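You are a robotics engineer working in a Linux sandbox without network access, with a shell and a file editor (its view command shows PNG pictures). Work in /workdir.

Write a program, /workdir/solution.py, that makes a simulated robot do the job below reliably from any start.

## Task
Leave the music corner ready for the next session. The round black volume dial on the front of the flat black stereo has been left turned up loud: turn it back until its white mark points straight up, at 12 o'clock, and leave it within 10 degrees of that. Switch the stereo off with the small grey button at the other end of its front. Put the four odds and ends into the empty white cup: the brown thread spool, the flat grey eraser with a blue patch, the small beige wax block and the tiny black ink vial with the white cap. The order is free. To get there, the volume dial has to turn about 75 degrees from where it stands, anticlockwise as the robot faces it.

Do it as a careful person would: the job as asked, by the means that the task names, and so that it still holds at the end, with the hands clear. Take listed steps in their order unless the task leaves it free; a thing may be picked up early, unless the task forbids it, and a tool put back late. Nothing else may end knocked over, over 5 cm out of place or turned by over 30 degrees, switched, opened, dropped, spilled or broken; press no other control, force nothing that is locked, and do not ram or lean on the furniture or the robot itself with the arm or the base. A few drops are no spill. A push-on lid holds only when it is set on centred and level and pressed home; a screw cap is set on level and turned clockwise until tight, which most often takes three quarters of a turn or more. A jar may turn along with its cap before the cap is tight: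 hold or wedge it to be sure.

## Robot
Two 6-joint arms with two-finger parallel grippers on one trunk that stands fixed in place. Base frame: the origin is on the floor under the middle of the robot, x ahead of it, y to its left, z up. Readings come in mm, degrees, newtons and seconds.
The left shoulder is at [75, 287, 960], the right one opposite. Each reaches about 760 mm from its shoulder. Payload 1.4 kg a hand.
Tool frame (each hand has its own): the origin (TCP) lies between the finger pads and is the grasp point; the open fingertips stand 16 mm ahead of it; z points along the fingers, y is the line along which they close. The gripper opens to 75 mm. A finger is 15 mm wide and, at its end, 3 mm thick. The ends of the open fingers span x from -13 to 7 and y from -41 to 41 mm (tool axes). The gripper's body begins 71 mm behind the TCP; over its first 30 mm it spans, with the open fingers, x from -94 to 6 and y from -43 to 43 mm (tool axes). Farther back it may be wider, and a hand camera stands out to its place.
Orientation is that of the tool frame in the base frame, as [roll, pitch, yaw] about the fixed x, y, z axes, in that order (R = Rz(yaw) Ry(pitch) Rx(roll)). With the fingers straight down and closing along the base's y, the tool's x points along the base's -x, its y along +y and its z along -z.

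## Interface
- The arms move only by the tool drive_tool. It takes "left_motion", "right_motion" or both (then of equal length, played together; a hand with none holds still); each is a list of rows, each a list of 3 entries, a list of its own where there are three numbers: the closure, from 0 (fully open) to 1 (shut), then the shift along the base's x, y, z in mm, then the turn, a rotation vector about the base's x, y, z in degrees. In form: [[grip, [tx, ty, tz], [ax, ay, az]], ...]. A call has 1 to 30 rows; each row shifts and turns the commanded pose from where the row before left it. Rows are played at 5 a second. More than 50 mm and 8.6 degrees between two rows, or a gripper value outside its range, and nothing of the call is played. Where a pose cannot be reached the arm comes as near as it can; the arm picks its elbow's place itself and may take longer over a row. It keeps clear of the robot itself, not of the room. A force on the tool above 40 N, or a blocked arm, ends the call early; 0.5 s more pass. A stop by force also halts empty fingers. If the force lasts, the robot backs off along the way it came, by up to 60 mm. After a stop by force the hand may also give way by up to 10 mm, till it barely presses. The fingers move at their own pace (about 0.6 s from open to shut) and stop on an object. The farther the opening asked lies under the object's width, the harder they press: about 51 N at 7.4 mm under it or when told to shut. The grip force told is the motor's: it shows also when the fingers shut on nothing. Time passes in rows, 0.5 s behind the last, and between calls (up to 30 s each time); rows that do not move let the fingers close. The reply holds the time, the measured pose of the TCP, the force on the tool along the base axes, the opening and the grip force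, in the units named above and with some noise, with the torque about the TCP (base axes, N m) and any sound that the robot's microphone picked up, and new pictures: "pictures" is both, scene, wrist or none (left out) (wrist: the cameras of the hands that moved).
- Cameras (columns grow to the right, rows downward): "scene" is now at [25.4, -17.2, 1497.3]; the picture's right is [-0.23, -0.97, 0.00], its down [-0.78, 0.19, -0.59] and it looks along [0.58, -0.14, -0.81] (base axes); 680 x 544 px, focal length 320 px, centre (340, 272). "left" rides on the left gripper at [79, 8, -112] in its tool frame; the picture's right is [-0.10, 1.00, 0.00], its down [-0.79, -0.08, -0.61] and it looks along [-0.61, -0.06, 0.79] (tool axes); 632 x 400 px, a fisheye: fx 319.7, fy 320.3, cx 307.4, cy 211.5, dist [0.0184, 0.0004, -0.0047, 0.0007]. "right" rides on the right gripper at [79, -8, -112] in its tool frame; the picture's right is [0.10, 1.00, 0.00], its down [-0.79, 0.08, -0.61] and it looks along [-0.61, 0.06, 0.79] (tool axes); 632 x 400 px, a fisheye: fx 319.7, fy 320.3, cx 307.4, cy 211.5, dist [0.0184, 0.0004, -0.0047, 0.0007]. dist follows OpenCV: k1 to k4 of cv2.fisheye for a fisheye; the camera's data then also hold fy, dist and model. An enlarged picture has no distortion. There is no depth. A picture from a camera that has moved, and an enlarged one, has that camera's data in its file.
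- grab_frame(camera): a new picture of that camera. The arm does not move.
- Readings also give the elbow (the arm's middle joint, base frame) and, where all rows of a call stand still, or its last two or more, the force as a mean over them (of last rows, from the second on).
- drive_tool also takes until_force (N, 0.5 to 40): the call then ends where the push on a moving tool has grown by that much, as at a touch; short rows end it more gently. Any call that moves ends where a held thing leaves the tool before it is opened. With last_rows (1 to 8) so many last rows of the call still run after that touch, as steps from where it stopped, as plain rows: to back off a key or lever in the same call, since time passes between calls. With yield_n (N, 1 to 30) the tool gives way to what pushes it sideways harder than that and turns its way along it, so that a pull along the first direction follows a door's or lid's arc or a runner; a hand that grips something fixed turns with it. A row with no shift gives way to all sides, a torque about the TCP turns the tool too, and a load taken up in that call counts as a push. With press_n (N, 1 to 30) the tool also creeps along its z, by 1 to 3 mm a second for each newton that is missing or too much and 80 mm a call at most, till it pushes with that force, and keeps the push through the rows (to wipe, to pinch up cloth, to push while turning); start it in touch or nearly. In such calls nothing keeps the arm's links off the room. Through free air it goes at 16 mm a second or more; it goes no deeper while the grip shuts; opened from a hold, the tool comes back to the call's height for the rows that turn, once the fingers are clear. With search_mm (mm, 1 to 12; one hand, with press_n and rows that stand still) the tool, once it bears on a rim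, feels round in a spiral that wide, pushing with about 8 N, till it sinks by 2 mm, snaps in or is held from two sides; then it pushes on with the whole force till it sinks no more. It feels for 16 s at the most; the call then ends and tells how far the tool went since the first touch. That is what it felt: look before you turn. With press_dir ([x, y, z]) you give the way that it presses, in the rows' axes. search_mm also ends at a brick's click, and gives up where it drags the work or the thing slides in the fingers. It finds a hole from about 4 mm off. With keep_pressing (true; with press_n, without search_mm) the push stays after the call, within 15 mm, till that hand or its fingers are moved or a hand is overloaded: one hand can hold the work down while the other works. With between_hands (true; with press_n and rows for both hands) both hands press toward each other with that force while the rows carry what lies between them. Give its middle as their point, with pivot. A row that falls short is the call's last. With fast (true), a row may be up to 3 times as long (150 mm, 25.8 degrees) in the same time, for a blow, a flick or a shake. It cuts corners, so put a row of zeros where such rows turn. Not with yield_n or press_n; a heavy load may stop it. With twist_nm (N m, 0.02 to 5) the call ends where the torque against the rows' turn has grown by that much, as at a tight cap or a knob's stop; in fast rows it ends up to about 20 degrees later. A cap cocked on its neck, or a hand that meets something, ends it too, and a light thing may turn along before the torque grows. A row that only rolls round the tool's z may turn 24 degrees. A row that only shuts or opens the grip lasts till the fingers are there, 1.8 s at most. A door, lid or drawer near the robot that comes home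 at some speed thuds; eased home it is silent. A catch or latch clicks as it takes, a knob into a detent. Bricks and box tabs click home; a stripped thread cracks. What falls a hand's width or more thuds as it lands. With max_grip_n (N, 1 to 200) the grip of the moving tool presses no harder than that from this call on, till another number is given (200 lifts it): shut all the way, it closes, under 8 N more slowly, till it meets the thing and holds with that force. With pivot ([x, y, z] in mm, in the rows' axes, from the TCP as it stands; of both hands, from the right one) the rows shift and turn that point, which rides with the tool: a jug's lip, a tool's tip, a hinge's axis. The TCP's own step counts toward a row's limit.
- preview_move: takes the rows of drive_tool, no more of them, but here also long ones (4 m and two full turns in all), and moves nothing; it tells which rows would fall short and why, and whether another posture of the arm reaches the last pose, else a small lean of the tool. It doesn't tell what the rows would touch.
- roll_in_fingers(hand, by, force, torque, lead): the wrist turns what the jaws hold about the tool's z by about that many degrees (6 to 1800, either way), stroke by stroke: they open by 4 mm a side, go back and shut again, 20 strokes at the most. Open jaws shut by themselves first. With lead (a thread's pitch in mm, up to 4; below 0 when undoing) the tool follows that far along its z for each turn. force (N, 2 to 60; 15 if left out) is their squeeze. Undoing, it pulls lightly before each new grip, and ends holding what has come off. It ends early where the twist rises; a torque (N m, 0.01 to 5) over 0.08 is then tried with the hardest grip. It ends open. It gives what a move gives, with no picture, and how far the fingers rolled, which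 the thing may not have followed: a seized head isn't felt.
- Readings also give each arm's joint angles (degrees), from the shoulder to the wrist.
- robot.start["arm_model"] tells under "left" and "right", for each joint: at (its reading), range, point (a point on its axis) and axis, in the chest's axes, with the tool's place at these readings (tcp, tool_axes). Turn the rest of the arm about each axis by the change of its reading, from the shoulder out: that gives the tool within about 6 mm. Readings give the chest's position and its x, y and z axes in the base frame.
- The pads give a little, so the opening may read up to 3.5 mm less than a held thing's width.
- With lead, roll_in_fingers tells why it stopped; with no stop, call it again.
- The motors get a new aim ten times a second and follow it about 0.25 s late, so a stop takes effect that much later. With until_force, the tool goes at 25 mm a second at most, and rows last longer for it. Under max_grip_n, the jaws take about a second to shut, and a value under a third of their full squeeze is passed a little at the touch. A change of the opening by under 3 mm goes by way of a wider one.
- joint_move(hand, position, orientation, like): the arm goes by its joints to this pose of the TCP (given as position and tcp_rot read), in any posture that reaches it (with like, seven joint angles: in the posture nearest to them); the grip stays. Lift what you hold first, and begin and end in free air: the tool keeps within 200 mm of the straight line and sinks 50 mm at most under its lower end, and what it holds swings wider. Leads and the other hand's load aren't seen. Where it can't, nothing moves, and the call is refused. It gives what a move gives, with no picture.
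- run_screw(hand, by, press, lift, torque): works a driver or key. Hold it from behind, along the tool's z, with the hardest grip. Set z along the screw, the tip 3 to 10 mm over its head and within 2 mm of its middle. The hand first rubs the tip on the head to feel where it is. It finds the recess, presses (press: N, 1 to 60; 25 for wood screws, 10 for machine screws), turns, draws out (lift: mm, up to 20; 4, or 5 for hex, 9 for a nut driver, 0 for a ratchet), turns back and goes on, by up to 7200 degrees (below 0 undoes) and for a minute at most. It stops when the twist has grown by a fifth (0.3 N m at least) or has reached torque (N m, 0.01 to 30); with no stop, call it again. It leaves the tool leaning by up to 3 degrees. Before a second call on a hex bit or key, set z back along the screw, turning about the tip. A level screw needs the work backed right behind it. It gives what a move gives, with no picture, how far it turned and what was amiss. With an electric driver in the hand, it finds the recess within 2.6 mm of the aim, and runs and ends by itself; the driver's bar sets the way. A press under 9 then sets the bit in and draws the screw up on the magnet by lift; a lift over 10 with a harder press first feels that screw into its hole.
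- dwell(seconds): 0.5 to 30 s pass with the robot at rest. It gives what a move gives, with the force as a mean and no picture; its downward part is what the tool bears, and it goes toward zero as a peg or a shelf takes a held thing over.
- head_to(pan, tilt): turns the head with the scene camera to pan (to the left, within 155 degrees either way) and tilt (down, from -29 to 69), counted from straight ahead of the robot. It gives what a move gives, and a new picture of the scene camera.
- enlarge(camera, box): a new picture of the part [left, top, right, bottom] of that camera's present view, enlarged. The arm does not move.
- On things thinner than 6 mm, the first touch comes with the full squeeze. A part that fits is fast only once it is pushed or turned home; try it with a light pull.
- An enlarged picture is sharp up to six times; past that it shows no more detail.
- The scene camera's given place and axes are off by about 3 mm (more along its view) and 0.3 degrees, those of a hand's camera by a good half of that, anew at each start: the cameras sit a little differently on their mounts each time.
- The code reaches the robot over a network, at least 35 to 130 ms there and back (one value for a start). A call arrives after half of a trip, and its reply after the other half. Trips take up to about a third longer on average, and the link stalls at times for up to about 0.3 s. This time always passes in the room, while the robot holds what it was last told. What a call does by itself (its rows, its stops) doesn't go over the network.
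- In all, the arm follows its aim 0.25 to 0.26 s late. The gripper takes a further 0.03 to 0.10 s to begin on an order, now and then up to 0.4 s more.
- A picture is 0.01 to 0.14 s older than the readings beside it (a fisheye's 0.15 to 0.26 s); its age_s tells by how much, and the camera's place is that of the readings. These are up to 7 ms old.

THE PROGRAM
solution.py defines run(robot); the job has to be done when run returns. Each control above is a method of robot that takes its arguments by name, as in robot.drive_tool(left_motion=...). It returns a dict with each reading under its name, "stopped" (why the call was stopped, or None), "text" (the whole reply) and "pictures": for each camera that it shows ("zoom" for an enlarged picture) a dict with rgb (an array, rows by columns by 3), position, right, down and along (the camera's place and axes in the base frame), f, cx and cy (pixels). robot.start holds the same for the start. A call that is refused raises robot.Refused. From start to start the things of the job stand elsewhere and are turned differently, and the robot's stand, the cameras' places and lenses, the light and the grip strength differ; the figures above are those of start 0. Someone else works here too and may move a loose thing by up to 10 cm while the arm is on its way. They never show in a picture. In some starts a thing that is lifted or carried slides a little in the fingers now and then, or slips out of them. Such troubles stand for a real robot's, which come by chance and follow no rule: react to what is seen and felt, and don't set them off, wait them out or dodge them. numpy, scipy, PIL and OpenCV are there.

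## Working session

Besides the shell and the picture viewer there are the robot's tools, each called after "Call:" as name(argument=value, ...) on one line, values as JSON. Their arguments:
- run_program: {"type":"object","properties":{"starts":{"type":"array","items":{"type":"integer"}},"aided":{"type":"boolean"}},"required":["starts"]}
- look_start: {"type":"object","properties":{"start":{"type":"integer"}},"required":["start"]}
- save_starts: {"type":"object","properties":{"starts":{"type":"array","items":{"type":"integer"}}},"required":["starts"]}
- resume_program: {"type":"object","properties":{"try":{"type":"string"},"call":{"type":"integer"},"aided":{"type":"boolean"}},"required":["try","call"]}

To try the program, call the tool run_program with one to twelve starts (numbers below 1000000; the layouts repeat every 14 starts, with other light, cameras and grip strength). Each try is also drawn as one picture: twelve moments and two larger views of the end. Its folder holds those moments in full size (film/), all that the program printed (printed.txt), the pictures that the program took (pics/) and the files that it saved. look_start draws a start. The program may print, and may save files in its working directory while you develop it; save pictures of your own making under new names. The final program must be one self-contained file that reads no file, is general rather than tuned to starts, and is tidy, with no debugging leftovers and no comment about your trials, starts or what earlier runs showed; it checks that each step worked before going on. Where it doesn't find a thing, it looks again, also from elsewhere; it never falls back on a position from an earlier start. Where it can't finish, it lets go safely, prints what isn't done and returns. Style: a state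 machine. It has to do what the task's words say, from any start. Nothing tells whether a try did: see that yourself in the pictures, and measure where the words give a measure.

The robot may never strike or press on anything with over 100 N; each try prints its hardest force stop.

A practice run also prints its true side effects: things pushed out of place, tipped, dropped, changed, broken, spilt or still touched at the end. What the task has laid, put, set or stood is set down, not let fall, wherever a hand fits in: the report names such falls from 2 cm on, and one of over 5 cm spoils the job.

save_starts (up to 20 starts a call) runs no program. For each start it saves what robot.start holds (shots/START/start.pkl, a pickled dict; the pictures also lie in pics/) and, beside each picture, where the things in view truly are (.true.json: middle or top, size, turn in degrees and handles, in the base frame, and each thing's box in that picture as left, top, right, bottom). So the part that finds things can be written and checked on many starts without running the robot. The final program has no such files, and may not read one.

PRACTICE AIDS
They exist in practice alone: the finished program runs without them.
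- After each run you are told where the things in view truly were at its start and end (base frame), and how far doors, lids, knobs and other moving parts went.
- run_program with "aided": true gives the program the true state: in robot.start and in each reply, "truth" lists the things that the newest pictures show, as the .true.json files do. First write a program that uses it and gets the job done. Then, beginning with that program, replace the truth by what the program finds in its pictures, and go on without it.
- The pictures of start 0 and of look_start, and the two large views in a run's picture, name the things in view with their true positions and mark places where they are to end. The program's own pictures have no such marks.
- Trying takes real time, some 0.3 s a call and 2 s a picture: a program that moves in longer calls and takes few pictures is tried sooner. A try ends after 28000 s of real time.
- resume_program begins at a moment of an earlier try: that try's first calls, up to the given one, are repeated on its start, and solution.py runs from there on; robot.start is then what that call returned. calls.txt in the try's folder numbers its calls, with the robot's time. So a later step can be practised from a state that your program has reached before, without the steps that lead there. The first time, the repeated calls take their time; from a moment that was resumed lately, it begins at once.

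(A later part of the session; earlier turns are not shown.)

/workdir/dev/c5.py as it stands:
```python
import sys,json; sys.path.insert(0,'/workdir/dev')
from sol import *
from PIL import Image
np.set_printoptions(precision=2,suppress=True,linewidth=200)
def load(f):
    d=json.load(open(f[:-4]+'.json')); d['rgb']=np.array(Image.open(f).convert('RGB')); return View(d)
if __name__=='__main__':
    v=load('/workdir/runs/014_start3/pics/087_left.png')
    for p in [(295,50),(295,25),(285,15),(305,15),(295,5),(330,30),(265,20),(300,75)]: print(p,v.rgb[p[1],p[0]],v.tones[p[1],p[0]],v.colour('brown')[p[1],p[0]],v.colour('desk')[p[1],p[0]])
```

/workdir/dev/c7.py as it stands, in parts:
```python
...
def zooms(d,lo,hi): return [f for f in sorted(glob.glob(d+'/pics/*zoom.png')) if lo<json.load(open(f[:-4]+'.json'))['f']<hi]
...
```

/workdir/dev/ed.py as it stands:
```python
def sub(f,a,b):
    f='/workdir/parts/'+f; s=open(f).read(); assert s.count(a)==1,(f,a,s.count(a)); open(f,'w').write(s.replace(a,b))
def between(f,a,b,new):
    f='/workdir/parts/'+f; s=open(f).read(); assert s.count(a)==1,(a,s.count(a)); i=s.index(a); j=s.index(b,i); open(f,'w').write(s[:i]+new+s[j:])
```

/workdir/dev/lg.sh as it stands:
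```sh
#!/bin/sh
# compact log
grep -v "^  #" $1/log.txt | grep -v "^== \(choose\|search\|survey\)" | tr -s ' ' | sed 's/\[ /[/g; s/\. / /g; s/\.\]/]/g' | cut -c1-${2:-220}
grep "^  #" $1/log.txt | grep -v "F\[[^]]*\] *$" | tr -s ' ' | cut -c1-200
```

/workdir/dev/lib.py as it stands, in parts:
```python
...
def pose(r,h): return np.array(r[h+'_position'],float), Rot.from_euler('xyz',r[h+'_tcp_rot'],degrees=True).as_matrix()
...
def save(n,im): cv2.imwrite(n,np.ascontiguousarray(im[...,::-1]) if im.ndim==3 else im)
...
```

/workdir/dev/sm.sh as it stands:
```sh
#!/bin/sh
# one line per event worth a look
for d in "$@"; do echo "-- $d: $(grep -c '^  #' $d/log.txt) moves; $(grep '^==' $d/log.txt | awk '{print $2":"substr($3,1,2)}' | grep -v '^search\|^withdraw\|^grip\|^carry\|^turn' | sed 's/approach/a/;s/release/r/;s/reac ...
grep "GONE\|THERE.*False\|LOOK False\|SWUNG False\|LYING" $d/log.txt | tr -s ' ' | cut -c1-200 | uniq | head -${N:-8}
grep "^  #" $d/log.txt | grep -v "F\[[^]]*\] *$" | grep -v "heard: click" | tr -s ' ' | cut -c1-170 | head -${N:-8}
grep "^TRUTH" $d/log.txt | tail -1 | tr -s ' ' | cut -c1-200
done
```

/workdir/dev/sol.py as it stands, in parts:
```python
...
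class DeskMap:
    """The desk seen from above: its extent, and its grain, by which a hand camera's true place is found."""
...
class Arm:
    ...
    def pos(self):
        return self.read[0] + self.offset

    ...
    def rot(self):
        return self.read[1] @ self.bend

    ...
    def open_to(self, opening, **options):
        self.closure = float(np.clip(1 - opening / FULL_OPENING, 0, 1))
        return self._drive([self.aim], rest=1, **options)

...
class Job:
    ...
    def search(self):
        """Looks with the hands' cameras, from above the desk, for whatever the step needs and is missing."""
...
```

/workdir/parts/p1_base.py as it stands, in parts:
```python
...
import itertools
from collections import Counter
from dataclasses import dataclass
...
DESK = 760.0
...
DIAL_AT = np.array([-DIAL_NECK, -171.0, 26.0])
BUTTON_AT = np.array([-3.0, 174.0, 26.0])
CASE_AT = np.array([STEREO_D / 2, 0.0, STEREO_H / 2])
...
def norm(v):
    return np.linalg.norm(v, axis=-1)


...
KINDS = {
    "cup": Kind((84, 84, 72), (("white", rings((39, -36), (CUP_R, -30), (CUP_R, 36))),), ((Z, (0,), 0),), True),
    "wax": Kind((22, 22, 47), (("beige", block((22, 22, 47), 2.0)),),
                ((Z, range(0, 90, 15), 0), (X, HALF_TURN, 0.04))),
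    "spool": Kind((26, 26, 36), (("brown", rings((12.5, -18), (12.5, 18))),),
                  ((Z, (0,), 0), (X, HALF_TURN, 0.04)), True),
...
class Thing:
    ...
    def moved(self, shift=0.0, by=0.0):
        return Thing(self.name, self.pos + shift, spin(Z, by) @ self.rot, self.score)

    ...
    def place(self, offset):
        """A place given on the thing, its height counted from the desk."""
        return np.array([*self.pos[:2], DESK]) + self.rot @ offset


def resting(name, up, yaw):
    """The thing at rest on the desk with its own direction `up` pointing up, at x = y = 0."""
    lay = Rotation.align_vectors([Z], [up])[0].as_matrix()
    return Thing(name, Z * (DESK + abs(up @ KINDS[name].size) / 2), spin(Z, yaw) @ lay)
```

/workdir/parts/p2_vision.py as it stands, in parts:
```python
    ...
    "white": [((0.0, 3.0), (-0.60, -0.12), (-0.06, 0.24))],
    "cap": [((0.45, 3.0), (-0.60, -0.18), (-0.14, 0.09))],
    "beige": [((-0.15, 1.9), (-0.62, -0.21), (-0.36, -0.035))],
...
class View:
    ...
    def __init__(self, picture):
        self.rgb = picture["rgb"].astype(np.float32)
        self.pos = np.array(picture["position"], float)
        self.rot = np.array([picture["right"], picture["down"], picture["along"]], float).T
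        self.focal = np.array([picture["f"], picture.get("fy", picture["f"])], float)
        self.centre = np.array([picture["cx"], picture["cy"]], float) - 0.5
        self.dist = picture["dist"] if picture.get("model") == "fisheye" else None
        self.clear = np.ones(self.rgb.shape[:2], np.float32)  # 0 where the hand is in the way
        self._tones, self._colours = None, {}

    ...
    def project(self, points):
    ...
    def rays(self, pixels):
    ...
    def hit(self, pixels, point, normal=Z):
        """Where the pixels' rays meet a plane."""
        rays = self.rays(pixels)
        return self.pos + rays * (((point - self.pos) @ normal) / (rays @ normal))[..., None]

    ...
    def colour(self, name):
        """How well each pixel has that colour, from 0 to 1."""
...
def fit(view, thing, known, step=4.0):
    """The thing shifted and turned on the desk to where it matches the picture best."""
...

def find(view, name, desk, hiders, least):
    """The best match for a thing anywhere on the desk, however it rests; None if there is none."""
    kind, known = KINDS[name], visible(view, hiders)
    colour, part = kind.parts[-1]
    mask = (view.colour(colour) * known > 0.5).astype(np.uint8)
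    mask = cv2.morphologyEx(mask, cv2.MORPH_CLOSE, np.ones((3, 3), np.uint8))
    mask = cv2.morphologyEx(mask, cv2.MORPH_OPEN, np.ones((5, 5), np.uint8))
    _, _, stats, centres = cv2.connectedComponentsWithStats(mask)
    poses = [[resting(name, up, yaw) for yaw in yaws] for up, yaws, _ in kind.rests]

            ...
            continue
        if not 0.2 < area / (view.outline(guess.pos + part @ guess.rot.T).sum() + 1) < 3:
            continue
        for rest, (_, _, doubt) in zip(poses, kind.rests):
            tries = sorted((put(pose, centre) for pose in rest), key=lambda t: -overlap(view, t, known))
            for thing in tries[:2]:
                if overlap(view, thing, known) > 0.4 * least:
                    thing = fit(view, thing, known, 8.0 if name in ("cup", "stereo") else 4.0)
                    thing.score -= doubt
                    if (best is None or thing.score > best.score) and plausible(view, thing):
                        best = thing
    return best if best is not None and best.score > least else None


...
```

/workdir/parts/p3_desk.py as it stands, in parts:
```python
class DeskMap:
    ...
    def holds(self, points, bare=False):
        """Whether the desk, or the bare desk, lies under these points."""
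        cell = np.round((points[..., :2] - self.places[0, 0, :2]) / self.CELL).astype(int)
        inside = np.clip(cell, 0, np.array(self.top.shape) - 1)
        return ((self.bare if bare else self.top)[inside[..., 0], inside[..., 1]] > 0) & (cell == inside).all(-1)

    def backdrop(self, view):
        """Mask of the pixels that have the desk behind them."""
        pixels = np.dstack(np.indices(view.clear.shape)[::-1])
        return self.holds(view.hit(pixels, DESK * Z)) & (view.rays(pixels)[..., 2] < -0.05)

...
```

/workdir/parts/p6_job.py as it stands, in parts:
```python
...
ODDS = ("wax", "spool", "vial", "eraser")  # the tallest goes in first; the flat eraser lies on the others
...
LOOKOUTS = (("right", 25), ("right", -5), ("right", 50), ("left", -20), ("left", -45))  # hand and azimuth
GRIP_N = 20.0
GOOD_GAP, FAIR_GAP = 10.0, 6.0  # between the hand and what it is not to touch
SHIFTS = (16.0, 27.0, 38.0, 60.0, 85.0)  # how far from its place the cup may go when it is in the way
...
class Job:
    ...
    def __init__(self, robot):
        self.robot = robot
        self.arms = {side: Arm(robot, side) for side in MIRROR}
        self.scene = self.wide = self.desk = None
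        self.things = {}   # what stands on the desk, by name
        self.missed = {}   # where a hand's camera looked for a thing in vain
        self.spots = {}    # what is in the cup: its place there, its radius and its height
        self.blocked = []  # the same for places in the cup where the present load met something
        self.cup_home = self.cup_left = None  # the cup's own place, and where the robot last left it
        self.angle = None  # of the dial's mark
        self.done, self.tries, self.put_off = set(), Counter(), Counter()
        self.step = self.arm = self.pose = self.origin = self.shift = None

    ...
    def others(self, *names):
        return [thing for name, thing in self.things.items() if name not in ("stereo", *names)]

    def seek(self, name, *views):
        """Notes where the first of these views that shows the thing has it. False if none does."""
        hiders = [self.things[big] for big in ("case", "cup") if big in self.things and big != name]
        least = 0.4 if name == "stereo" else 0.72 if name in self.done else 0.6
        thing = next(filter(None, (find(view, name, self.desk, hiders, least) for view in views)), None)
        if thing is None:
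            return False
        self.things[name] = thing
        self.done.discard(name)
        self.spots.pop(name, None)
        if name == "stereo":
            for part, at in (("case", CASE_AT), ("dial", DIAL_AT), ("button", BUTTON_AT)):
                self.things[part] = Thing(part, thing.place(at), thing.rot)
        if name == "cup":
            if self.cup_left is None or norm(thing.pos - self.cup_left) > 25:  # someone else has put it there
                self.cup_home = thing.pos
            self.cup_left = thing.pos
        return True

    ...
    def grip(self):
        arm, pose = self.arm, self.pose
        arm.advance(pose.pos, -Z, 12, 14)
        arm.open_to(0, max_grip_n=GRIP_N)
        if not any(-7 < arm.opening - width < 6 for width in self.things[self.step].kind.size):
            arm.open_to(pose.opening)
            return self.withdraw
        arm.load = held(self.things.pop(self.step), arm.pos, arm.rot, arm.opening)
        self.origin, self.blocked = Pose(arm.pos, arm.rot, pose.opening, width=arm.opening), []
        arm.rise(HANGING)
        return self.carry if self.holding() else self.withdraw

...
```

```bash
cd /workdir; N=3 sh dev/sm.sh runs/019_* | grep -v "^SURVEY\|thud\|^LOOK" | cut -c1-420; grep -h "^FAR" runs/019_*/log.txt | tr -d '[]' | paste - - | awk '{d=sqrt(($2-$6)^2+($3-$7)^2); printf "%.1f ", d}'; echo; sh dev/lg.sh runs/019_start158 230 | grep "^SURVEY\|^TRUTH\|^PLAN\|DROPPED" | sed 's/stereo.*dial\[[^]]*\]....//; s/ angle.*//; s/dial(T.*//' | uniq | head -24
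```

```text
-- runs/019_start153: 281 moves; a:wa a:wa r:wa a:sp a:sp r:sp a:vi a:vi refind_cup:vi r:vi a:er a:er a:er r:er SH:di d:di p:bu finish:bu 
THERE cup False 0.70 [-4.5 8. ] GONE (T[ 512 -139 796])
TRUTH cup(T[ 516 -171 796]) wax(T[ 493 -172 787]) spool(T[ 529 -160 777] t90) vial(T[ 514 -187 775] t92) eraser(T[ 528 -168 793] t175) dial(T[ 670 -118 786] now 4.4)
-- runs/019_start154: 306 moves; a:wa postpone:wa a:sp postpone:sp a:vi a:vi r:vi SH:er a:er a:er a:er r:er SH:di d:di d:di p:bu postpone:sp a:sp postpone:sp finish:sp 
TRUTH cup(T[ 567 -208 796]) wax(T[ 576 -193 775] t90) spool(T[1068 -195 13] t90) vial(T[ 573 -218 775] t99) eraser(T[ 543 -217 786] t90) dial(T[ 705 -153 786] now 1.1)
-- runs/019_start155: 264 moves; a:wa postpone:wa a:sp a:sp a:sp r:sp a:vi a:vi r:vi a:er a:er r:er d:di d:di p:bu postpone:wa postpone:wa postpone:wa finish:wa 
THERE spool False 0.03 [1.8 3. ] GONE (T[515 -91 778])
TRUTH cup(T[419 -94 796]) wax(T[319 26 11] t90) spool(T[414 -86 782] t180) vial(T[ 434 -103 781]) eraser(T[425 -89 807] t3) dial(T[ 670 -118 786] now 0.4)
-- runs/019_start157: 260 moves; a:wa postpone:wa SH:sp a:sp SH:sp a:sp r:sp a:vi a:vi r:vi a:er a:er r:er d:di p:bu finish:bu 
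TRUTH cup(T[547 -46 796]) wax(T[543 -37 775] t90) spool(T[544 -21 804] t180) vial(T[568 -44 775] t99) eraser(T[537 -51 792] t180) dial(T[ 741 -118 786] now 3.4)
-- runs/019_start158: 410 moves; a:wa a:wa a:wa a:wa a:wa a:wa a:wa a:wa a:sp a:sp r:sp a:vi a:vi a:vi a:vi a:vi a:vi a:vi a:vi a:er a:er a:er r:er SH:di d:di d:di p:bu finish:bu 
THERE vial False 0.00 [0. 0.] GONE (T[ 443 -189 771] t98)
THERE vial False 0.00 [0. 0.] (T[ 443 -189 771] t98)
 #524 r n13 g1.00 d[ -0.2 1.4 141.9] -> [ 592. -311. 882.] w11.3 G20.5 F[ 1.1 -0.1 -0.7] right hand out of reach, approached as far as the arm can: row 11 (row 11: joint 
TRUTH cup(T[ 531 -174 796]) wax(T[ 454 -146 771] t90) spool(T[ 533 -157 777] t90) vial(T[ 443 -189 771] t98) eraser(T[ 540 -188 770] t180) dial(T[ 670 -118 786] now 1.1)
-- runs/019_start160: 267 moves; a:wa a:wa r:wa SH:sp a:sp a:sp r:sp a:vi SH:vi a:vi r:vi a:er a:er r:er d:di p:bu finish:bu 
TRUTH cup(T[577 -51 796]) wax(T[579 -69 775] t90) spool(T[568 -37 777] t90) vial(T[599 -45 784] t180) eraser(T[577 -47 800] t149) dial(T[ 741 -118 786] now -0.4)
-- runs/019_start162: 332 moves; a:wa a:wa r:wa a:sp a:sp r:sp a:vi a:vi r:vi refind_cup:vi refind_cup:vi r:vi SH:er a:er SH:er a:er r:er SH:di d:di d:di d:di p:bu finish:bu 
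THERE cup False 0.52 [ 55.5 -62. ] GONE (T[ 637 -148 796])
TRUTH cup(T[ 620 -169 796]) wax(T[ 608 -160 775] t90) spool(T[ 609 -157 797] t90) vial(T[ 640 -170 775] t99) eraser(T[ 607 -184 795] t44) dial(T[706 -83 786] now 0.7)
-- runs/019_start163: 306 moves; a:wa SH:wa SH:wa a:wa a:wa a:wa r:wa a:sp a:sp r:sp a:vi a:vi r:vi a:er a:er r:er refind_cup:er r:er d:di d:di p:bu finish:bu 
TRUTH cup(T[ 551 -156 796]) wax(T[ 543 -159 775] t90) spool(T[ 553 -135 802] t162) vial(T[ 566 -173 801] t26) eraser(T[ 560 -153 828] t2) dial(T[ 670 -118 786] now 2.1)
0.1 0.1 0.2 0.2 0.1 0.1 0.1 0.0 0.1 0.1 0.1 0.1 0.1 0.1 0.2 0.1 0.2 0.2 0.1 0.6 0.5 0.2 
SURVEY  cup[533 -136]0.81 wax[424 -78]0.88 spool[531 6]0.88 vial[475 -235]0.77 eraser[605 -193]0.94
TRUTH cup(T[532 -134 796]) wax(T[424 -76 783]) spool(T[530 7 778]) vial(T[474 -233 777]) eraser(T[605 -192 766]) 
PLAN wax approach right [419.3 -77.8 802.4] [-5 28 0] gap 58 open 50 
DROPPED wax [488.1 -113.6 911.3]
PLAN plan_place right [517.8 -142.4 822.4] [19 18 0] gap 57 open 29 above 16
SURVEY  cup[533 -136]0.79 wax[449 -146]0.89 spool[531 6]0.89 vial[475 -235]0.76 eraser[608 -195]0.85
TRUTH cup(T[532 -134 796]) wax(T[454 -146 771] t90) spool(T[530 7 778]) vial(T[474 -233 777]) eraser(T[605 -192 766]) 
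PLAN wax approach right [444.3 -144.1 802.4] [-20 28 0] gap 22 open 50 
SURVEY  cup[533 -136]0.79 wax[448 -146]0.89 spool[531 6]0.88 vial[475 -235]0.76 eraser[610 -197]0.81
TRUTH cup(T[532 -134 796]) wax(T[454 -146 771] t90) spool(T[530 7 778]) vial(T[474 -233 777]) eraser(T[605 -192 766]) 
PLAN wax approach right [443.6 -144 802.4] [-20 28 0] gap 22 open 50 
SURVEY  cup[534 -137]0.79 wax[448 -146]0.89 spool[531 6]0.87 vial[475 -235]0.75 eraser[606 -193]0.93
TRUTH cup(T[532 -134 796]) wax(T[454 -146 771] t90) spool(T[530 7 778]) vial(T[474 -233 777]) eraser(T[605 -192 766]) 
PLAN wax approach right [443.8 -144 802.4] [-20 28 0] gap 22 open 50 
SURVEY  cup[534 -137]0.79 wax[448 -146]0.89 spool[531 6]0.88 vial[475 -235]0.76 eraser[608 -195]0.85
TRUTH cup(T[532 -134 796]) wax(T[454 -146 771] t90) spool(T[530 7 778]) vial(T[474 -233 777]) eraser(T[605 -192 766]) 
PLAN wax approach right [443.9 -144.1 802.4] [-20 28 0] gap 23 open 50 
SURVEY  cup[533 -137]0.79 wax[448 -146]0.89 spool[531 6]0.88 vial[476 -236]0.76 eraser[609 -196]0.85
TRUTH cup(T[532 -134 796]) wax(T[454 -146 771] t90) spool(T[530 7 778]) vial(T[474 -233 777]) eraser(T[605 -192 766]) 
PLAN wax approach right [443.8 -144.1 802.4] [-20 28 0] gap 22 open 50 
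SURVEY  cup[533 -136]0.79 wax[448 -146]0.89 spool[531 6]0.88 vial[475 -235]0.77 eraser[610 -197]0.81
TRUTH cup(T[532 -134 796]) wax(T[454 -146 771] t90) spool(T[530 7 778]) vial(T[474 -233 777]) eraser(T[605 -192 766]) 
PLAN wax approach right [444.1 -144 802.4] [-20 28 0] gap 22 open 50 
SURVEY  cup[533 -136]0.80 wax[449 -146]0.88 spool[531 6]0.88 vial[476 -236]0.74 eraser[605 -193]0.93
```

```bash
cd /workdir; sh dev/lg.sh runs/019_start158 230 | awk '/DROPPED wax/{p=1} p' | grep "THERE wax" | head -2; sh dev/lg.sh runs/019_start158 230 | awk '/DROPPED vial/{p=1} p' | grep "^SURVEY\|^PLAN vial\|THERE vial\|^==" | sed 's/stereo.*dial\[[^]]*\]....//; s/ angle.*//; s/dial(T.*//' | head -16; sh dev/lg.sh runs/019_start155 230 | awk '/DROPPED spool/{p=1} p' | grep "^SURVEY\|^PLAN spool\|THERE spool\|^==" | sed 's/stereo.*dial\[[^]]*\]....//; s/ angle.*//; s/dial(T.*//' | head -14;  sh dev/lg.sh runs/019_start163 230 | awk '/DROPPED wax/{p=1} /release wax/{p=0} p' | grep "^SURVEY\|^PLAN wax\|THERE wax\|^TRUTH" | sed 's/stereo.*dial\[[^]]*\]....//; s/ spool.*//; s/dial(T.*//' | head -24; cd dev; cat > c14.py <<'E'
from c7 import *
d='/workdir/runs/019_start158'; C=zooms(d,1000,1300); v=load(C[-1]); W=zooms(d,600,800); desk=DeskMap(load(W[-1])); ims=[]
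cup=find(v,'cup',desk,[],0.6)
for n,p in (('wax',(454,-146,771)),('vial',(443,-189,771))):
    kind=KINDS[n]; R=kind.rests
    for r in R:
        kind.rests=(r,); t=find(v,n,desk,[cup],0.2); print(n,r[0],t and (t.pos,t.score,t.rot[:,2]))
    kind.rests=R
    c=tuple(v.project(np.array(p,float))); cut=lambda im:cv2.resize(cv2.getRectSubPix(im,(110,110),c),None,fx=3,fy=3)
    ims+=[cut(v.rgb)]+[np.dstack([cut(v.colour(k))*255]*3) for k,_ in kind.parts]
Image.fromarray(np.hstack(ims).astype(np.uint8)).save('o.png')
E
python3 c14.py
```

```text
THERE wax True 0.75 [-2.5 0.2] (T[454 -146 771] t90)
THERE wax True 0.70 [-1.8 0 ] (T[454 -146 771] t90)
== withdraw vial call 271
SURVEY  cup[533 -136]0.78 wax[448 -146]0.89 eraser[611 -197]0.80
PLAN vial approach right [385.8 -7.5 778.9] [-26 28 0] gap 35 open 50 
== approach vial call 285
THERE vial hidden (T[443 -189 771] t98)
THERE vial False 0.00 [0 0] GONE (T[443 -189 771] t98)
== withdraw vial call 293
SURVEY  cup[533 -136]0.77 wax[448 -146]0.89 eraser[606 -193]0.94
PLAN vial approach right [387.5 -0.7 778.9] [-37 28 0] gap 35 open 50 
== approach vial call 307
THERE vial hidden (T[443 -189 771] t98)
THERE vial hidden (T[443 -189 771] t98)
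== grip vial call 316
== withdraw vial call 321
SURVEY  cup[533 -136]0.77 wax[448 -146]0.89 eraser[606 -193]0.93
PLAN vial approach right [387.8 -0.9 778.9] [-43 28 0] gap 35 open 50 
== withdraw spool call 102
SURVEY  cup[425 -98]0.86 spool[530 -102]0.90 vial[480 -238]0.77 eraser[648 -208]0.94
PLAN spool approach right [525.8 -103.8 791.4] [23 28 0] gap 19 open 54 
== approach spool call 108
THERE spool True 0.81 [-1 -0.8] (T[523 -98 778] t180)
THERE spool True 0.87 [-1.5 0 ] (T[523 -98 778] t180)
== grip spool call 117
== carry spool call 122
== release spool call 130
== withdraw spool call 141
SURVEY  cup[423 -93]0.83 vial[480 -238]0.78 eraser[648 -208]0.93
== approach vial call 147
== grip vial call 156
== carry vial call 162
SURVEY  cup[531 -154]0.77 wax[518 -103]0.81LYING
TRUTH cup(T[526 -148 796]) wax(T[511 -94 771] t90)
PLAN wax shift_cup False [13.4 -23 0 ]
SURVEY  cup[549 -173]0.78 wax[517 -101]0.77LYING
TRUTH cup(T[544 -167 796]) wax(T[511 -94 771] t90)
PLAN wax shift_cup False [-4.6 11.5 0 ]
SURVEY  cup[549 -160]0.77 wax[517 -100]0.78LYING
TRUTH cup(T[543 -154 796]) wax(T[511 -94 771] t90)
PLAN wax approach right [514 -96.4 783.1] [-60 29 6] gap 20 open 75 
THERE wax False 0.48 [3 -7] GONE (T[511 -94 771] t90)
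SURVEY  cup[548 -160]0.78 wax[517 -99]0.78LYING
TRUTH cup(T[543 -154 796]) wax(T[511 -94 771] t90)
PLAN wax approach right [513.9 -95.3 783.1] [-60 29 6] gap 21 open 75 
THERE wax True 0.52 [2 -5.8] (T[511 -94 771] t90)
THERE wax False 0.00 [0 0] (T[542 -42 771] t90)
SURVEY  cup[548 -163]0.81 wax[548 -47]0.78LYING
TRUTH cup(T[543 -157 796]) wax(T[542 -42 771] t90)
PLAN wax approach right [542.9 -48.5 781 ] [15 32 6] gap 11 open 38 
THERE wax True 0.94 [0 0.8] (T[542 -42 771] t90)
THERE wax True 0.94 [0 0.5] (T[542 -42 771] t90)
wax [0. 0. 1.] (array([ 448.39, -145.82,  783.5 ]), 0.8812337517738342, array([0., 0., 1.]))
wax [1. 0. 0.] (array([ 455.47, -148.21,  771.  ]), 0.8392769908905029, array([ 0.94, -0.34,  0.  ]))
vial [0. 0. 1.] (array([ 438.41, -144.07,  778.5 ]), 0.3984578251838684, array([0., 0., 1.]))
vial [1. 0. 0.] (array([ 440.88, -189.32,  771.  ]), 0.42565002202987673, array([-0.92,  0.4 ,  0.  ]))
vial [-0. -0. -1.] (array([ 439.73, -188.78,  778.5 ]), 0.34773905396461485, array([-0.,  0., -1.]))
```

View /workdir/dev/o.png

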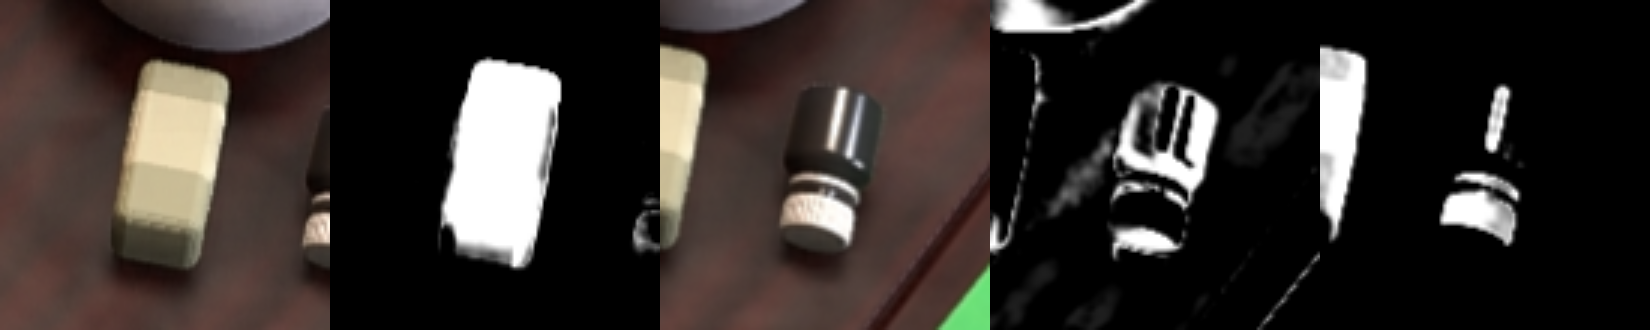

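```bash
cd /workdir/dev; cat > c15.py <<'E'
from c7 import *
import sol
d='/workdir/runs/019_start158'; W=zooms(d,600,800); allp=sorted(glob.glob(d+'/pics/*.png'))
calls=[l.split() for l in open(d+'/calls.txt')]
n=0
pics=[l for l in calls if len(l)>2]
print(calls[272:288])
E
python3 c15.py | cut -c1-900; ls ../runs/019_start158/pics/*.png | sed 's/.*\///; s/.png//' | awk -F_ '$1>300 && $1<360' | tr '\n' ' '
```

```text
[['273', '433.9', 's', 'drive_tool'], ['274', '435.1', 's', 'head_to'], ['275', '435.2', 's', 'enlarge'], ['276', '435.7', 's', 'enlarge'], ['277', '435.9', 's', 'enlarge'], ['278', '439.7', 's', 'drive_tool'], ['279', '440.8', 's', 'dwell'], ['280', '440.9', 's', 'grab_frame'], ['281', '444.9', 's', 'drive_tool'], ['282', '447.9', 's', 'drive_tool'], ['283', '449.0', 's', 'dwell'], ['284', '449.2', 's', 'grab_frame'], ['285', '453.4', 's', 'drive_tool'], ['286', '455.4', 's', 'drive_tool'], ['287', '458.7', 's', 'drive_tool'], ['288', '459.8', 's', 'dwell']]
302_right 306_right 311_scene 312_zoom 313_zoom 314_zoom 317_right 321_right 327_right 331_right 334_scene 335_zoom 336_zoom 337_zoom 340_right 344_right 350_right 354_right 
```

```bash
cd /workdir/dev; cat > c15.py <<'E'
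from c7 import *
d='/workdir/runs/019_start158/pics/'; wide=load(d+'312_zoom.png'); desk=DeskMap(wide); close=load(d+'314_zoom.png')
st=find(wide,'stereo',desk,[],0.4); case=Thing('case',st.place(CASE_AT),st.rot); cup=find(close,'cup',desk,[case],0.6); ims=[]
for f in ('317_right','321_right'):
    v=load(d+f+'.png'); t=find(v,'vial',desk,[case,cup],0.2); print(f,t.pos,t.score,t.rot[:,2])
    im=v.rgb.astype(np.uint8).copy(); cv2.polylines(im,[cv2.convexHull(v.project(t.points).astype(np.int32))],True,(0,255,0),1); ims.append(im)
Image.fromarray(np.hstack(ims)).save('o.png')
E
python3 c15.py
```

```text
317_right [ 432.39 -176.68  771.  ] 0.47030832529067995 [0.84 0.54 0.  ]
321_right [394.82 -13.46 771.  ] 0.7024494624137878 [ 0.84 -0.55  0.  ]
```

View /workdir/dev/o.png

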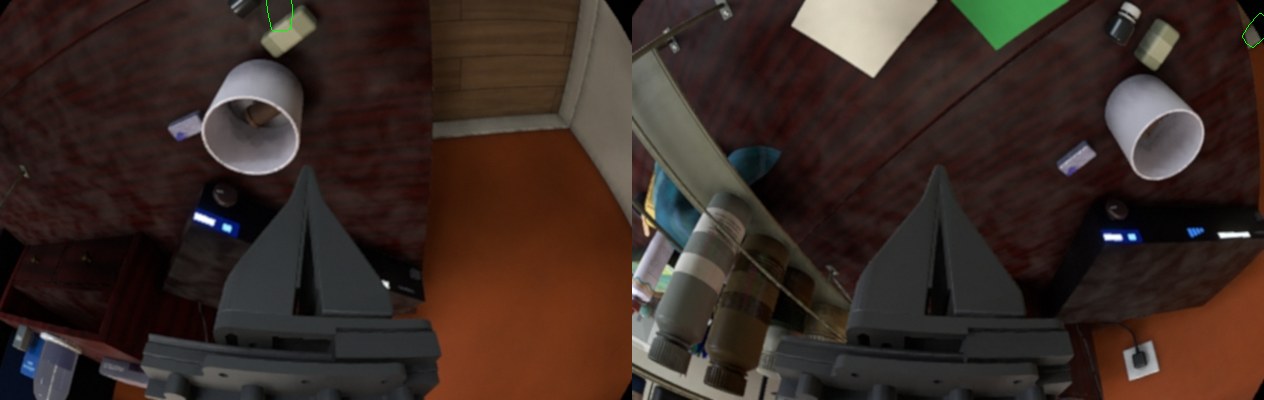

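```bash
cd /workdir/dev; python3 - <<'E'
from c5 import *
import glob
for d in ('019_start158','017_start113','016_start115','017_start133'):
  for side in ('right','left'):
    fs=sorted(glob.glob(f'/workdir/runs/{d}/pics/*{side}.png'))[:30]; v=load(fs[0]); m=np.max([load(f).rgb.max(-1) for f in fs],0)
    px=np.dstack(np.indices(m.shape)[::-1]); r=norm(px-v.centre)/v.focal[0]
    print(d,side,[(round(a,2),int(np.median(m[(r>a)&(r<a+0.02)]))) for a in np.arange(1.0,1.2,0.025) if ((r>a)&(r<a+0.02)).any()])
E
```

```text
019_start158 right [(np.float64(1.0), 154), (np.float64(1.02), 164), (np.float64(1.05), 192), (np.float64(1.07), 199), (np.float64(1.1), 198), (np.float64(1.12), 137), (np.float64(1.15), 2), (np.float64(1.17), 2)]
019_start158 left [(np.float64(1.0), 148), (np.float64(1.02), 141), (np.float64(1.05), 169), (np.float64(1.07), 175), (np.float64(1.1), 178), (np.float64(1.12), 177), (np.float64(1.15), 1), (np.float64(1.17), 1)]
017_start113 right [(np.float64(1.0), 175), (np.float64(1.02), 162), (np.float64(1.05), 160), (np.float64(1.07), 162), (np.float64(1.1), 142), (np.float64(1.12), 131), (np.float64(1.15), 2), (np.float64(1.17), 2)]
017_start113 left [(np.float64(1.0), 161), (np.float64(1.02), 162), (np.float64(1.05), 164), (np.float64(1.07), 166), (np.float64(1.1), 166), (np.float64(1.12), 165), (np.float64(1.15), 1), (np.float64(1.17), 1)]
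016_start115 right [(np.float64(1.0), 178), (np.float64(1.02), 177), (np.float64(1.05), 175), (np.float64(1.07), 170), (np.float64(1.1), 164), (np.float64(1.12), 119), (np.float64(1.15), 2), (np.float64(1.17), 2)]
016_start115 left [(np.float64(1.0), 149), (np.float64(1.02), 150), (np.float64(1.05), 161), (np.float64(1.07), 159), (np.float64(1.1), 161), (np.float64(1.12), 152), (np.float64(1.15), 1), (np.float64(1.17), 1)]
017_start133 right [(np.float64(1.0), 195), (np.float64(1.02), 198), (np.float64(1.05), 200), (np.float64(1.07), 189), (np.float64(1.1), 179), (np.float64(1.12), 123), (np.float64(1.15), 2), (np.float64(1.17), 2)]
017_start133 left [(np.float64(1.0), 119), (np.float64(1.02), 122), (np.float64(1.05), 124), (np.float64(1.07), 124), (np.float64(1.1), 125), (np.float64(1.12), 123), (np.float64(1.15), 1), (np.float64(1.17), 1)]
```

```bash
cd /workdir/dev; python3 - <<'E'
from ed import *
sub('p2_vision.py','''        self.clear = np.ones(self.rgb.shape[:2], np.float32)  # 0 where the hand is in the way
''','''        self.pixels = np.dstack(np.indices(self.rgb.shape[:2])[::-1])
        # 0 in a fisheye's black corners, and where the hand is in the way
        self.clear = (norm((self.pixels - self.centre) / self.focal) < 1.11).astype(np.float32)
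''')
sub('p3_desk.py','''        pixels = np.dstack(np.indices(view.clear.shape)[::-1])
        return self.holds(view.hit(pixels, DESK * Z)) & (view.rays(pixels)[..., 2] < -0.05)''','''        return self.holds(view.hit(view.pixels, DESK * Z)) & (view.rays(view.pixels)[..., 2] < -0.05)''')
sub('p2_vision.py','''def find(view, name, desk, hiders, least):
    """The best match for a thing anywhere on the desk, however it rests; None if there is none."""''','''def find(view, name, desk, hiders, least, refuted=()):
    """The best match for a thing anywhere on the desk, however it rests; None if there is none.

    A standing and a lying thing can look alike, so a place where the fingers found nothing counts for less."""''')
sub('p2_vision.py','''                    thing.score -= doubt
''','''                    thing.score -= doubt + 0.12 * sum(norm((thing.pos - at) * (1, 1, 4)) < 9 for at in refuted)
''')
sub('p6_job.py','''        thing = next(filter(None, (find(view, name, self.desk, hiders, least) for view in views)), None)
''','''        finds = (find(view, name, self.desk, hiders, least, self.refuted[name]) for view in views)
        thing = next(filter(None, finds), None)
''')
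sub('p6_job.py','''        self.spots = {}    #''','''        self.refuted = defaultdict(list)  # where the fingers shut on a thing in vain
        self.spots = {}    #''')
sub('p1_base.py','import Counter','import Counter, defaultdict')
sub('p6_job.py','''kind.size):
            arm.open_to(pose.opening)
''','''kind.size):
            self.refuted[self.step].append(self.things[self.step].pos)
            arm.open_to(pose.opening)
''')
E
sh build.sh; python3 c15.py; python3 - <<'E'
import sys; sys.path.insert(0,'/workdir/dev')
from c7 import *
d='/workdir/runs/019_start158/pics/'; wide=load(d+'312_zoom.png'); desk=DeskMap(wide); close=load(d+'314_zoom.png')
t=find(close,'wax',desk,[],0.6); print(t.pos,t.score); t=find(close,'wax',desk,[],0.6,[t.pos+(-1.5,0,0)]); print(t.pos,t.score)
E
```

```text
317_right [ 432.39 -176.68  771.  ] 0.46933033227920534 [0.84 0.54 0.  ]
321_right [ 433.42 -190.65  771.  ] 0.53940274477005 [-0.94  0.35  0.  ]
[ 448.19 -145.74  783.5 ] 0.8860635161399841
[ 455.52 -148.13  771.  ] 0.8374520754814148
```

```bash
cd /workdir/dev; cat > c16.py <<'E'
from c7 import *
import re,pickle,os,sol
if not os.path.exists('vials.pkl'):
  S=[]
  for d in sorted(glob.glob('/workdir/runs/01[5-9]*')):
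    W=zooms(d,600,800); C=zooms(d,1000,1300)
    T=[l for l in open(d+'/log.txt') if l.startswith('TRUTH')]
    if len(T)!=len(W): continue
    seen=set()
    for k in range(len(W)):
        m=re.search(r'vial\(T\[(.*?)\](.*?)\)',T[k]); pos=np.array(m[1].split(),float); cp=np.array(re.search(r'cup\(T\[(.*?)\]',T[k])[1].split(),float)
        kind='gone' if norm((pos-cp)[:2])<40 else 'lying' if m[2] else 'up'
        if kind in seen: continue
        seen.add(kind); S.append((d[-12:],kind,pos,W[k],[c for c in C if c>W[k]][0]))
  pickle.dump(S,open('vials.pkl','wb'))
S=pickle.load(open('vials.pkl','rb'))
from multiprocessing import Pool
def one(s):
    w,c=load(s[3]),load(s[4]); desk=DeskMap(w); st=find(w,'stereo',desk,[],0.4); case=Thing('case',st.place(CASE_AT),st.rot); cup=find(c,'cup',desk,[case],0.6); out=[]
    for v in (c,w):
        t=find(v,'vial',desk,[case]+([cup] if cup else []),0.25); out.append((0,0) if t is None else (t.score,norm((t.pos-s[2])[:2])))
    return out
if __name__=='__main__':
  R=np.array(Pool(os.cpu_count()).map(one,S))
  for kind in ('up','lying','gone'):
    m=np.array([s[1]==kind for s in S]); print(kind,m.sum(),'close',np.sort(R[m,0,0]),'\n wide',np.sort(R[m,1,0])[[0,1,-2,-1]],'err',np.sort(R[m,0,1])[-3:])
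E
nproc; python3 c16.py
```

```text
2
up 38 close [0.63 0.64 0.67 0.69 0.71 0.72 0.72 0.73 0.73 0.73 0.74 0.74 0.75 0.75 0.75 0.75 0.76 0.76 0.76 0.76 0.76 0.76 0.77 0.77 0.77 0.77 0.77 0.77 0.77 0.77 0.77 0.78 0.78 0.78 0.8  0.81 0.82 0.87] 
 wide [0.58 0.63 0.82 0.84] err [ 9.03  9.48 12.14]
lying 6 close [0.47 0.57 0.6  0.6  0.65 0.65] 
 wide [0.44 0.57 0.65 0.68] err [5.69 7.11 8.49]
gone 35 close [0.   0.   0.   0.   0.   0.   0.   0.   0.   0.   0.   0.   0.   0.   0.   0.   0.   0.   0.   0.   0.   0.   0.   0.   0.   0.   0.   0.   0.   0.   0.   0.   0.34 0.34 0.4 ] 
 wide [0.   0.   0.35 0.37] err [132.98 135.72 139.96]
```

```bash
cd /workdir/dev; cat > c17.py <<'E'
from c16 import *
ims=[]; items=[]
for s in S:
    if s[1]=='gone': continue
    c=load(s[4]); best=None
    for up,yaws,_ in KINDS['vial'].rests[:1] if s[1]=='up' else KINDS['vial'].rests[1:2]:
        for y in yaws:
            p=resting('vial',up,y); t=fit(c,p.moved(s[2]*(1,1,0)),c.clear)
            if best is None or t.score>best.score: best=t
    items.append((best.score,s,c,best))
items.sort(key=lambda i:i[0])
for sc,s,c,t in items[:10]:
    m=tuple(c.project(t.pos)); cut=lambda im:cv2.resize(cv2.getRectSubPix(im,(64,64),m),None,fx=2.5,fy=2.5)
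    a=cut(255*(c.rgb/255)**0.6).astype(np.uint8); b=(np.dstack([cut(c.colour('cap')),cut(c.colour('black'))*0.6,cut(c.colour('black'))])*255).astype(np.uint8)
    for _,pts in t.kind.parts:
        cv2.polylines(b,[cv2.convexHull(((c.project(t.pos+pts@t.rot.T)-m+32)*2.5).astype(np.int32))],True,(255,255,0),1)
    cv2.putText(a,f'{sc:.2f}',(2,14),0,0.5,(255,255,0),1); ims.append(np.vstack([a,b]))
Image.fromarray(np.hstack(ims)).save('o.png')
E
python3 c17.py
```

```text
(no output)
```

View /workdir/dev/o.png

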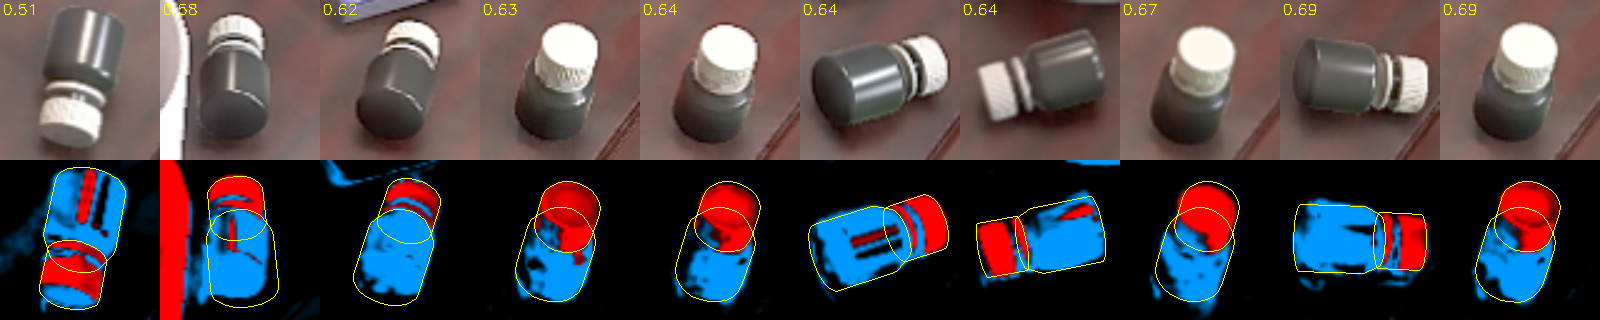

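```bash
cd /workdir/dev; sed -i 's/^S=pickle.load(open(.vials.pkl.,.rb.))/&\nif len(sys.argv)>1: COLOURS["cap"]=[((float(sys.argv[1]),3.0),(-0.60,-0.18),(-0.14,float(sys.argv[2])))]/' c16.py; for a in "0.1 0.09" "0.1 0.14" "-0.1 0.12"; do echo "== $a"; python3 c16.py $a | sed 's/0\.   //g' | cut -c1-150; done
```

```text
== 0.1 0.09
up 38 close [0.69 0.7  0.74 0.75 0.75 0.75 0.76 0.76 0.77 0.77 0.78 0.78 0.78 0.78 0.78 0.78 0.78 0.78 0.79 0.79 0.8  0.8  0.8  0.8  0.81 0.81 0.81 0.
 wide [0.65 0.68 0.84 0.84] err [ 8.02  9.16 11.79]
lying 6 close [0.5  0.58 0.62 0.64 0.65 0.66] 
 wide [0.46 0.6  0.65 0.65] err [5.1  7.02 7.77]
gone 35 close [0.25 0.28 0.31 0.33 0.33 0.39] 
 wide [0.37 0.37] err [470.17 531.93 548.44]
== 0.1 0.14
up 38 close [0.72 0.74 0.74 0.74 0.75 0.76 0.76 0.76 0.77 0.78 0.78 0.78 0.78 0.78 0.78 0.78 0.79 0.79 0.79 0.8  0.8  0.8  0.8  0.8  0.8  0.81 0.81 0.
 wide [0.71 0.71 0.84 0.84] err [ 7.79  9.16 11.79]
lying 6 close [0.49 0.54 0.59 0.63 0.65 0.71] 
 wide [0.45 0.56 0.65 0.7 ] err [5.01 7.09 7.77]
gone 35 close [0.25 0.28 0.31 0.33 0.33 0.39] 
 wide [0.37 0.37] err [470.17 531.93 548.44]
== -0.1 0.12
up 38 close [0.72 0.74 0.74 0.74 0.74 0.75 0.75 0.75 0.76 0.77 0.77 0.77 0.77 0.77 0.77 0.78 0.78 0.78 0.78 0.79 0.79 0.79 0.79 0.8  0.8  0.8  0.8  0.
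 wide [0.7  0.7  0.82 0.84] err [ 7.84  9.6  11.62]
lying 6 close [0.5  0.56 0.56 0.58 0.66 0.7 ] 
 wide [0.43 0.57 0.65 0.68] err [5.13 6.92 7.86]
gone 35 close [0.26 0.27 0.28 0.29 0.3  0.32 0.32 0.32 0.32 0.39] 
 wide [0.32 0.36] err [529.25 547.96 573.16]
```

```bash
cd /workdir/dev; python3 - <<'E'
from ed import *
sub('p2_vision.py','"cap": [((0.45, 3.0), (-0.60, -0.18), (-0.14, 0.09))]','"cap": [((0.1, 3.0), (-0.60, -0.18), (-0.14, 0.12))]')
between('p6_job.py','''        hiders = [self.things[big]''','''        thing = next(''','''        least = LEAST_MATCH.get(name, 0.6) + (0.12 if name in self.done else 0)
        finds = (find(view, name, self.desk, self.others(name), least, self.refuted[name]) for view in views)
''')
sub('p6_job.py','''GRIP_N = 20.0
''','''LEAST_MATCH = {"stereo": 0.4, "vial": 0.48}  # glints and displays keep these from matching as well as the others
GRIP_N = 20.0
''')
E
sh build.sh; cat > c18.py <<'E'
# false finds in hand pictures once all four things are in the cup (hand poses located by grain)
from c7 import *
import os,sol
from multiprocessing import Pool
def one(d):
    W=zooms(d,600,800); w=load(W[-1]); desk=DeskMap(w); c=load(zooms(d,1000,1300)[-1]); st=find(w,'stereo',desk,[],0.4)
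    T=[Thing(p,st.place(a),st.rot) for p,a in (("case", CASE_AT), ("dial", DIAL_AT), ("button", BUTTON_AT))]; T.append(find(c,'cup',desk,T,0.6))
    out=[]
    for v in (c,w):
        for n in ODDS:
            t=find(v,n,desk,T,0.38)
            if t: out.append(f'{n}{t.pos[:2].round()}{t.score:.2f}')
    return d[-12:],out
if __name__=='__main__':
    for r in Pool(2).map(one,sorted(glob.glob('/workdir/runs/01[6-9]*'))):
        if r[1]: print(*r)
E
python3 c18.py
```

```text
016_start113 ['wax[442.   6.]0.86', 'spool[527.   9.]0.91', 'vial[ 470. -231.]0.78', 'eraser[ 636. -200.]0.86', 'wax[442.   5.]0.91', 'spool[528.   9.]0.90', 'vial[ 471. -231.]0.75', 'eraser[ 635. -201.]0.90']
016_start121 ['eraser[ 454. -383.]0.76', 'spool[ 473. -482.]0.47']
018_start153 ['vial[ 488. -246.]0.64', 'vial[ 488. -246.]0.66']
019_start158 ['wax[ 448. -146.]0.88', 'vial[ 441. -190.]0.46', 'wax[ 448. -146.]0.87', 'vial[ 441. -190.]0.40']
019_start162 ['vial[ 807. -540.]0.38']
```

```bash
cd /workdir; ls; ls parts dev; wc -l parts/*.py; cat dev/c18.py
```

```text
dev
parts
pics
runs
shots
solution.py
start0
dev:
__pycache__
al.py
al2.py
build.sh
c1.py
c10.py
c11.py
c12.py
c13.py
c14.py
c15.py
c16.py
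c17.py
c18.py
c2.py
c3.py
c4.py
c5.py
c6.py
c7.py
c8.py
c9.py
cols.pkl
d1.py
d2.py
d3.py
dials.pkl
e_common.py
e_dial.py
e_dial2.py
e_dial3.py
e_dial4.py
ed.py
geo.py
h1.py
harness.py
k.py
k1.py
lg.sh
lib.py
mk.sh
mont.py
o.png
o2.png
pl.py
pl2.py
pl3.py
pl4.py
pl5.py
sm.sh
sol.py
t1.py
t10.py
t11.py
t12.py
t2.py
t3.py
t4.py
t5.py
t6.py
t7.py
t8.py
t9.py
tail.py
tail_drop.py
truecam.py
v1.py
v2.py
v3.py
v4.py
v5.py
vials.pkl
views.pkl

parts:
p1_base.py
p2_vision.py
p3_desk.py
p4_arm.py
p5_plan.py
p6_job.py
  145 parts/p1_base.py
  259 parts/p2_vision.py
  109 parts/p3_desk.py
  201 parts/p4_arm.py
  183 parts/p5_plan.py
  427 parts/p6_job.py
 1324 total
# false finds in hand pictures once all four things are in the cup (hand poses located by grain)
from c7 import *
import os,sol
from multiprocessing import Pool
def one(d):
    W=zooms(d,600,800); w=load(W[-1]); desk=DeskMap(w); c=load(zooms(d,1000,1300)[-1]); st=find(w,'stereo',desk,[],0.4)
    T=[Thing(p,st.place(a),st.rot) for p,a in (("case", CASE_AT), ("dial", DIAL_AT), ("button", BUTTON_AT))]; T.append(find(c,'cup',desk,T,0.6))
    out=[]
    for v in (c,w):
        for n in ODDS:
            t=find(v,n,desk,T,0.38)
            if t: out.append(f'{n}{t.pos[:2].round()}{t.score:.2f}')
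    return d[-12:],out
if __name__=='__main__':
    for r in Pool(2).map(one,sorted(glob.glob('/workdir/runs/01[6-9]*'))):
        if r[1]: print(*r)
```

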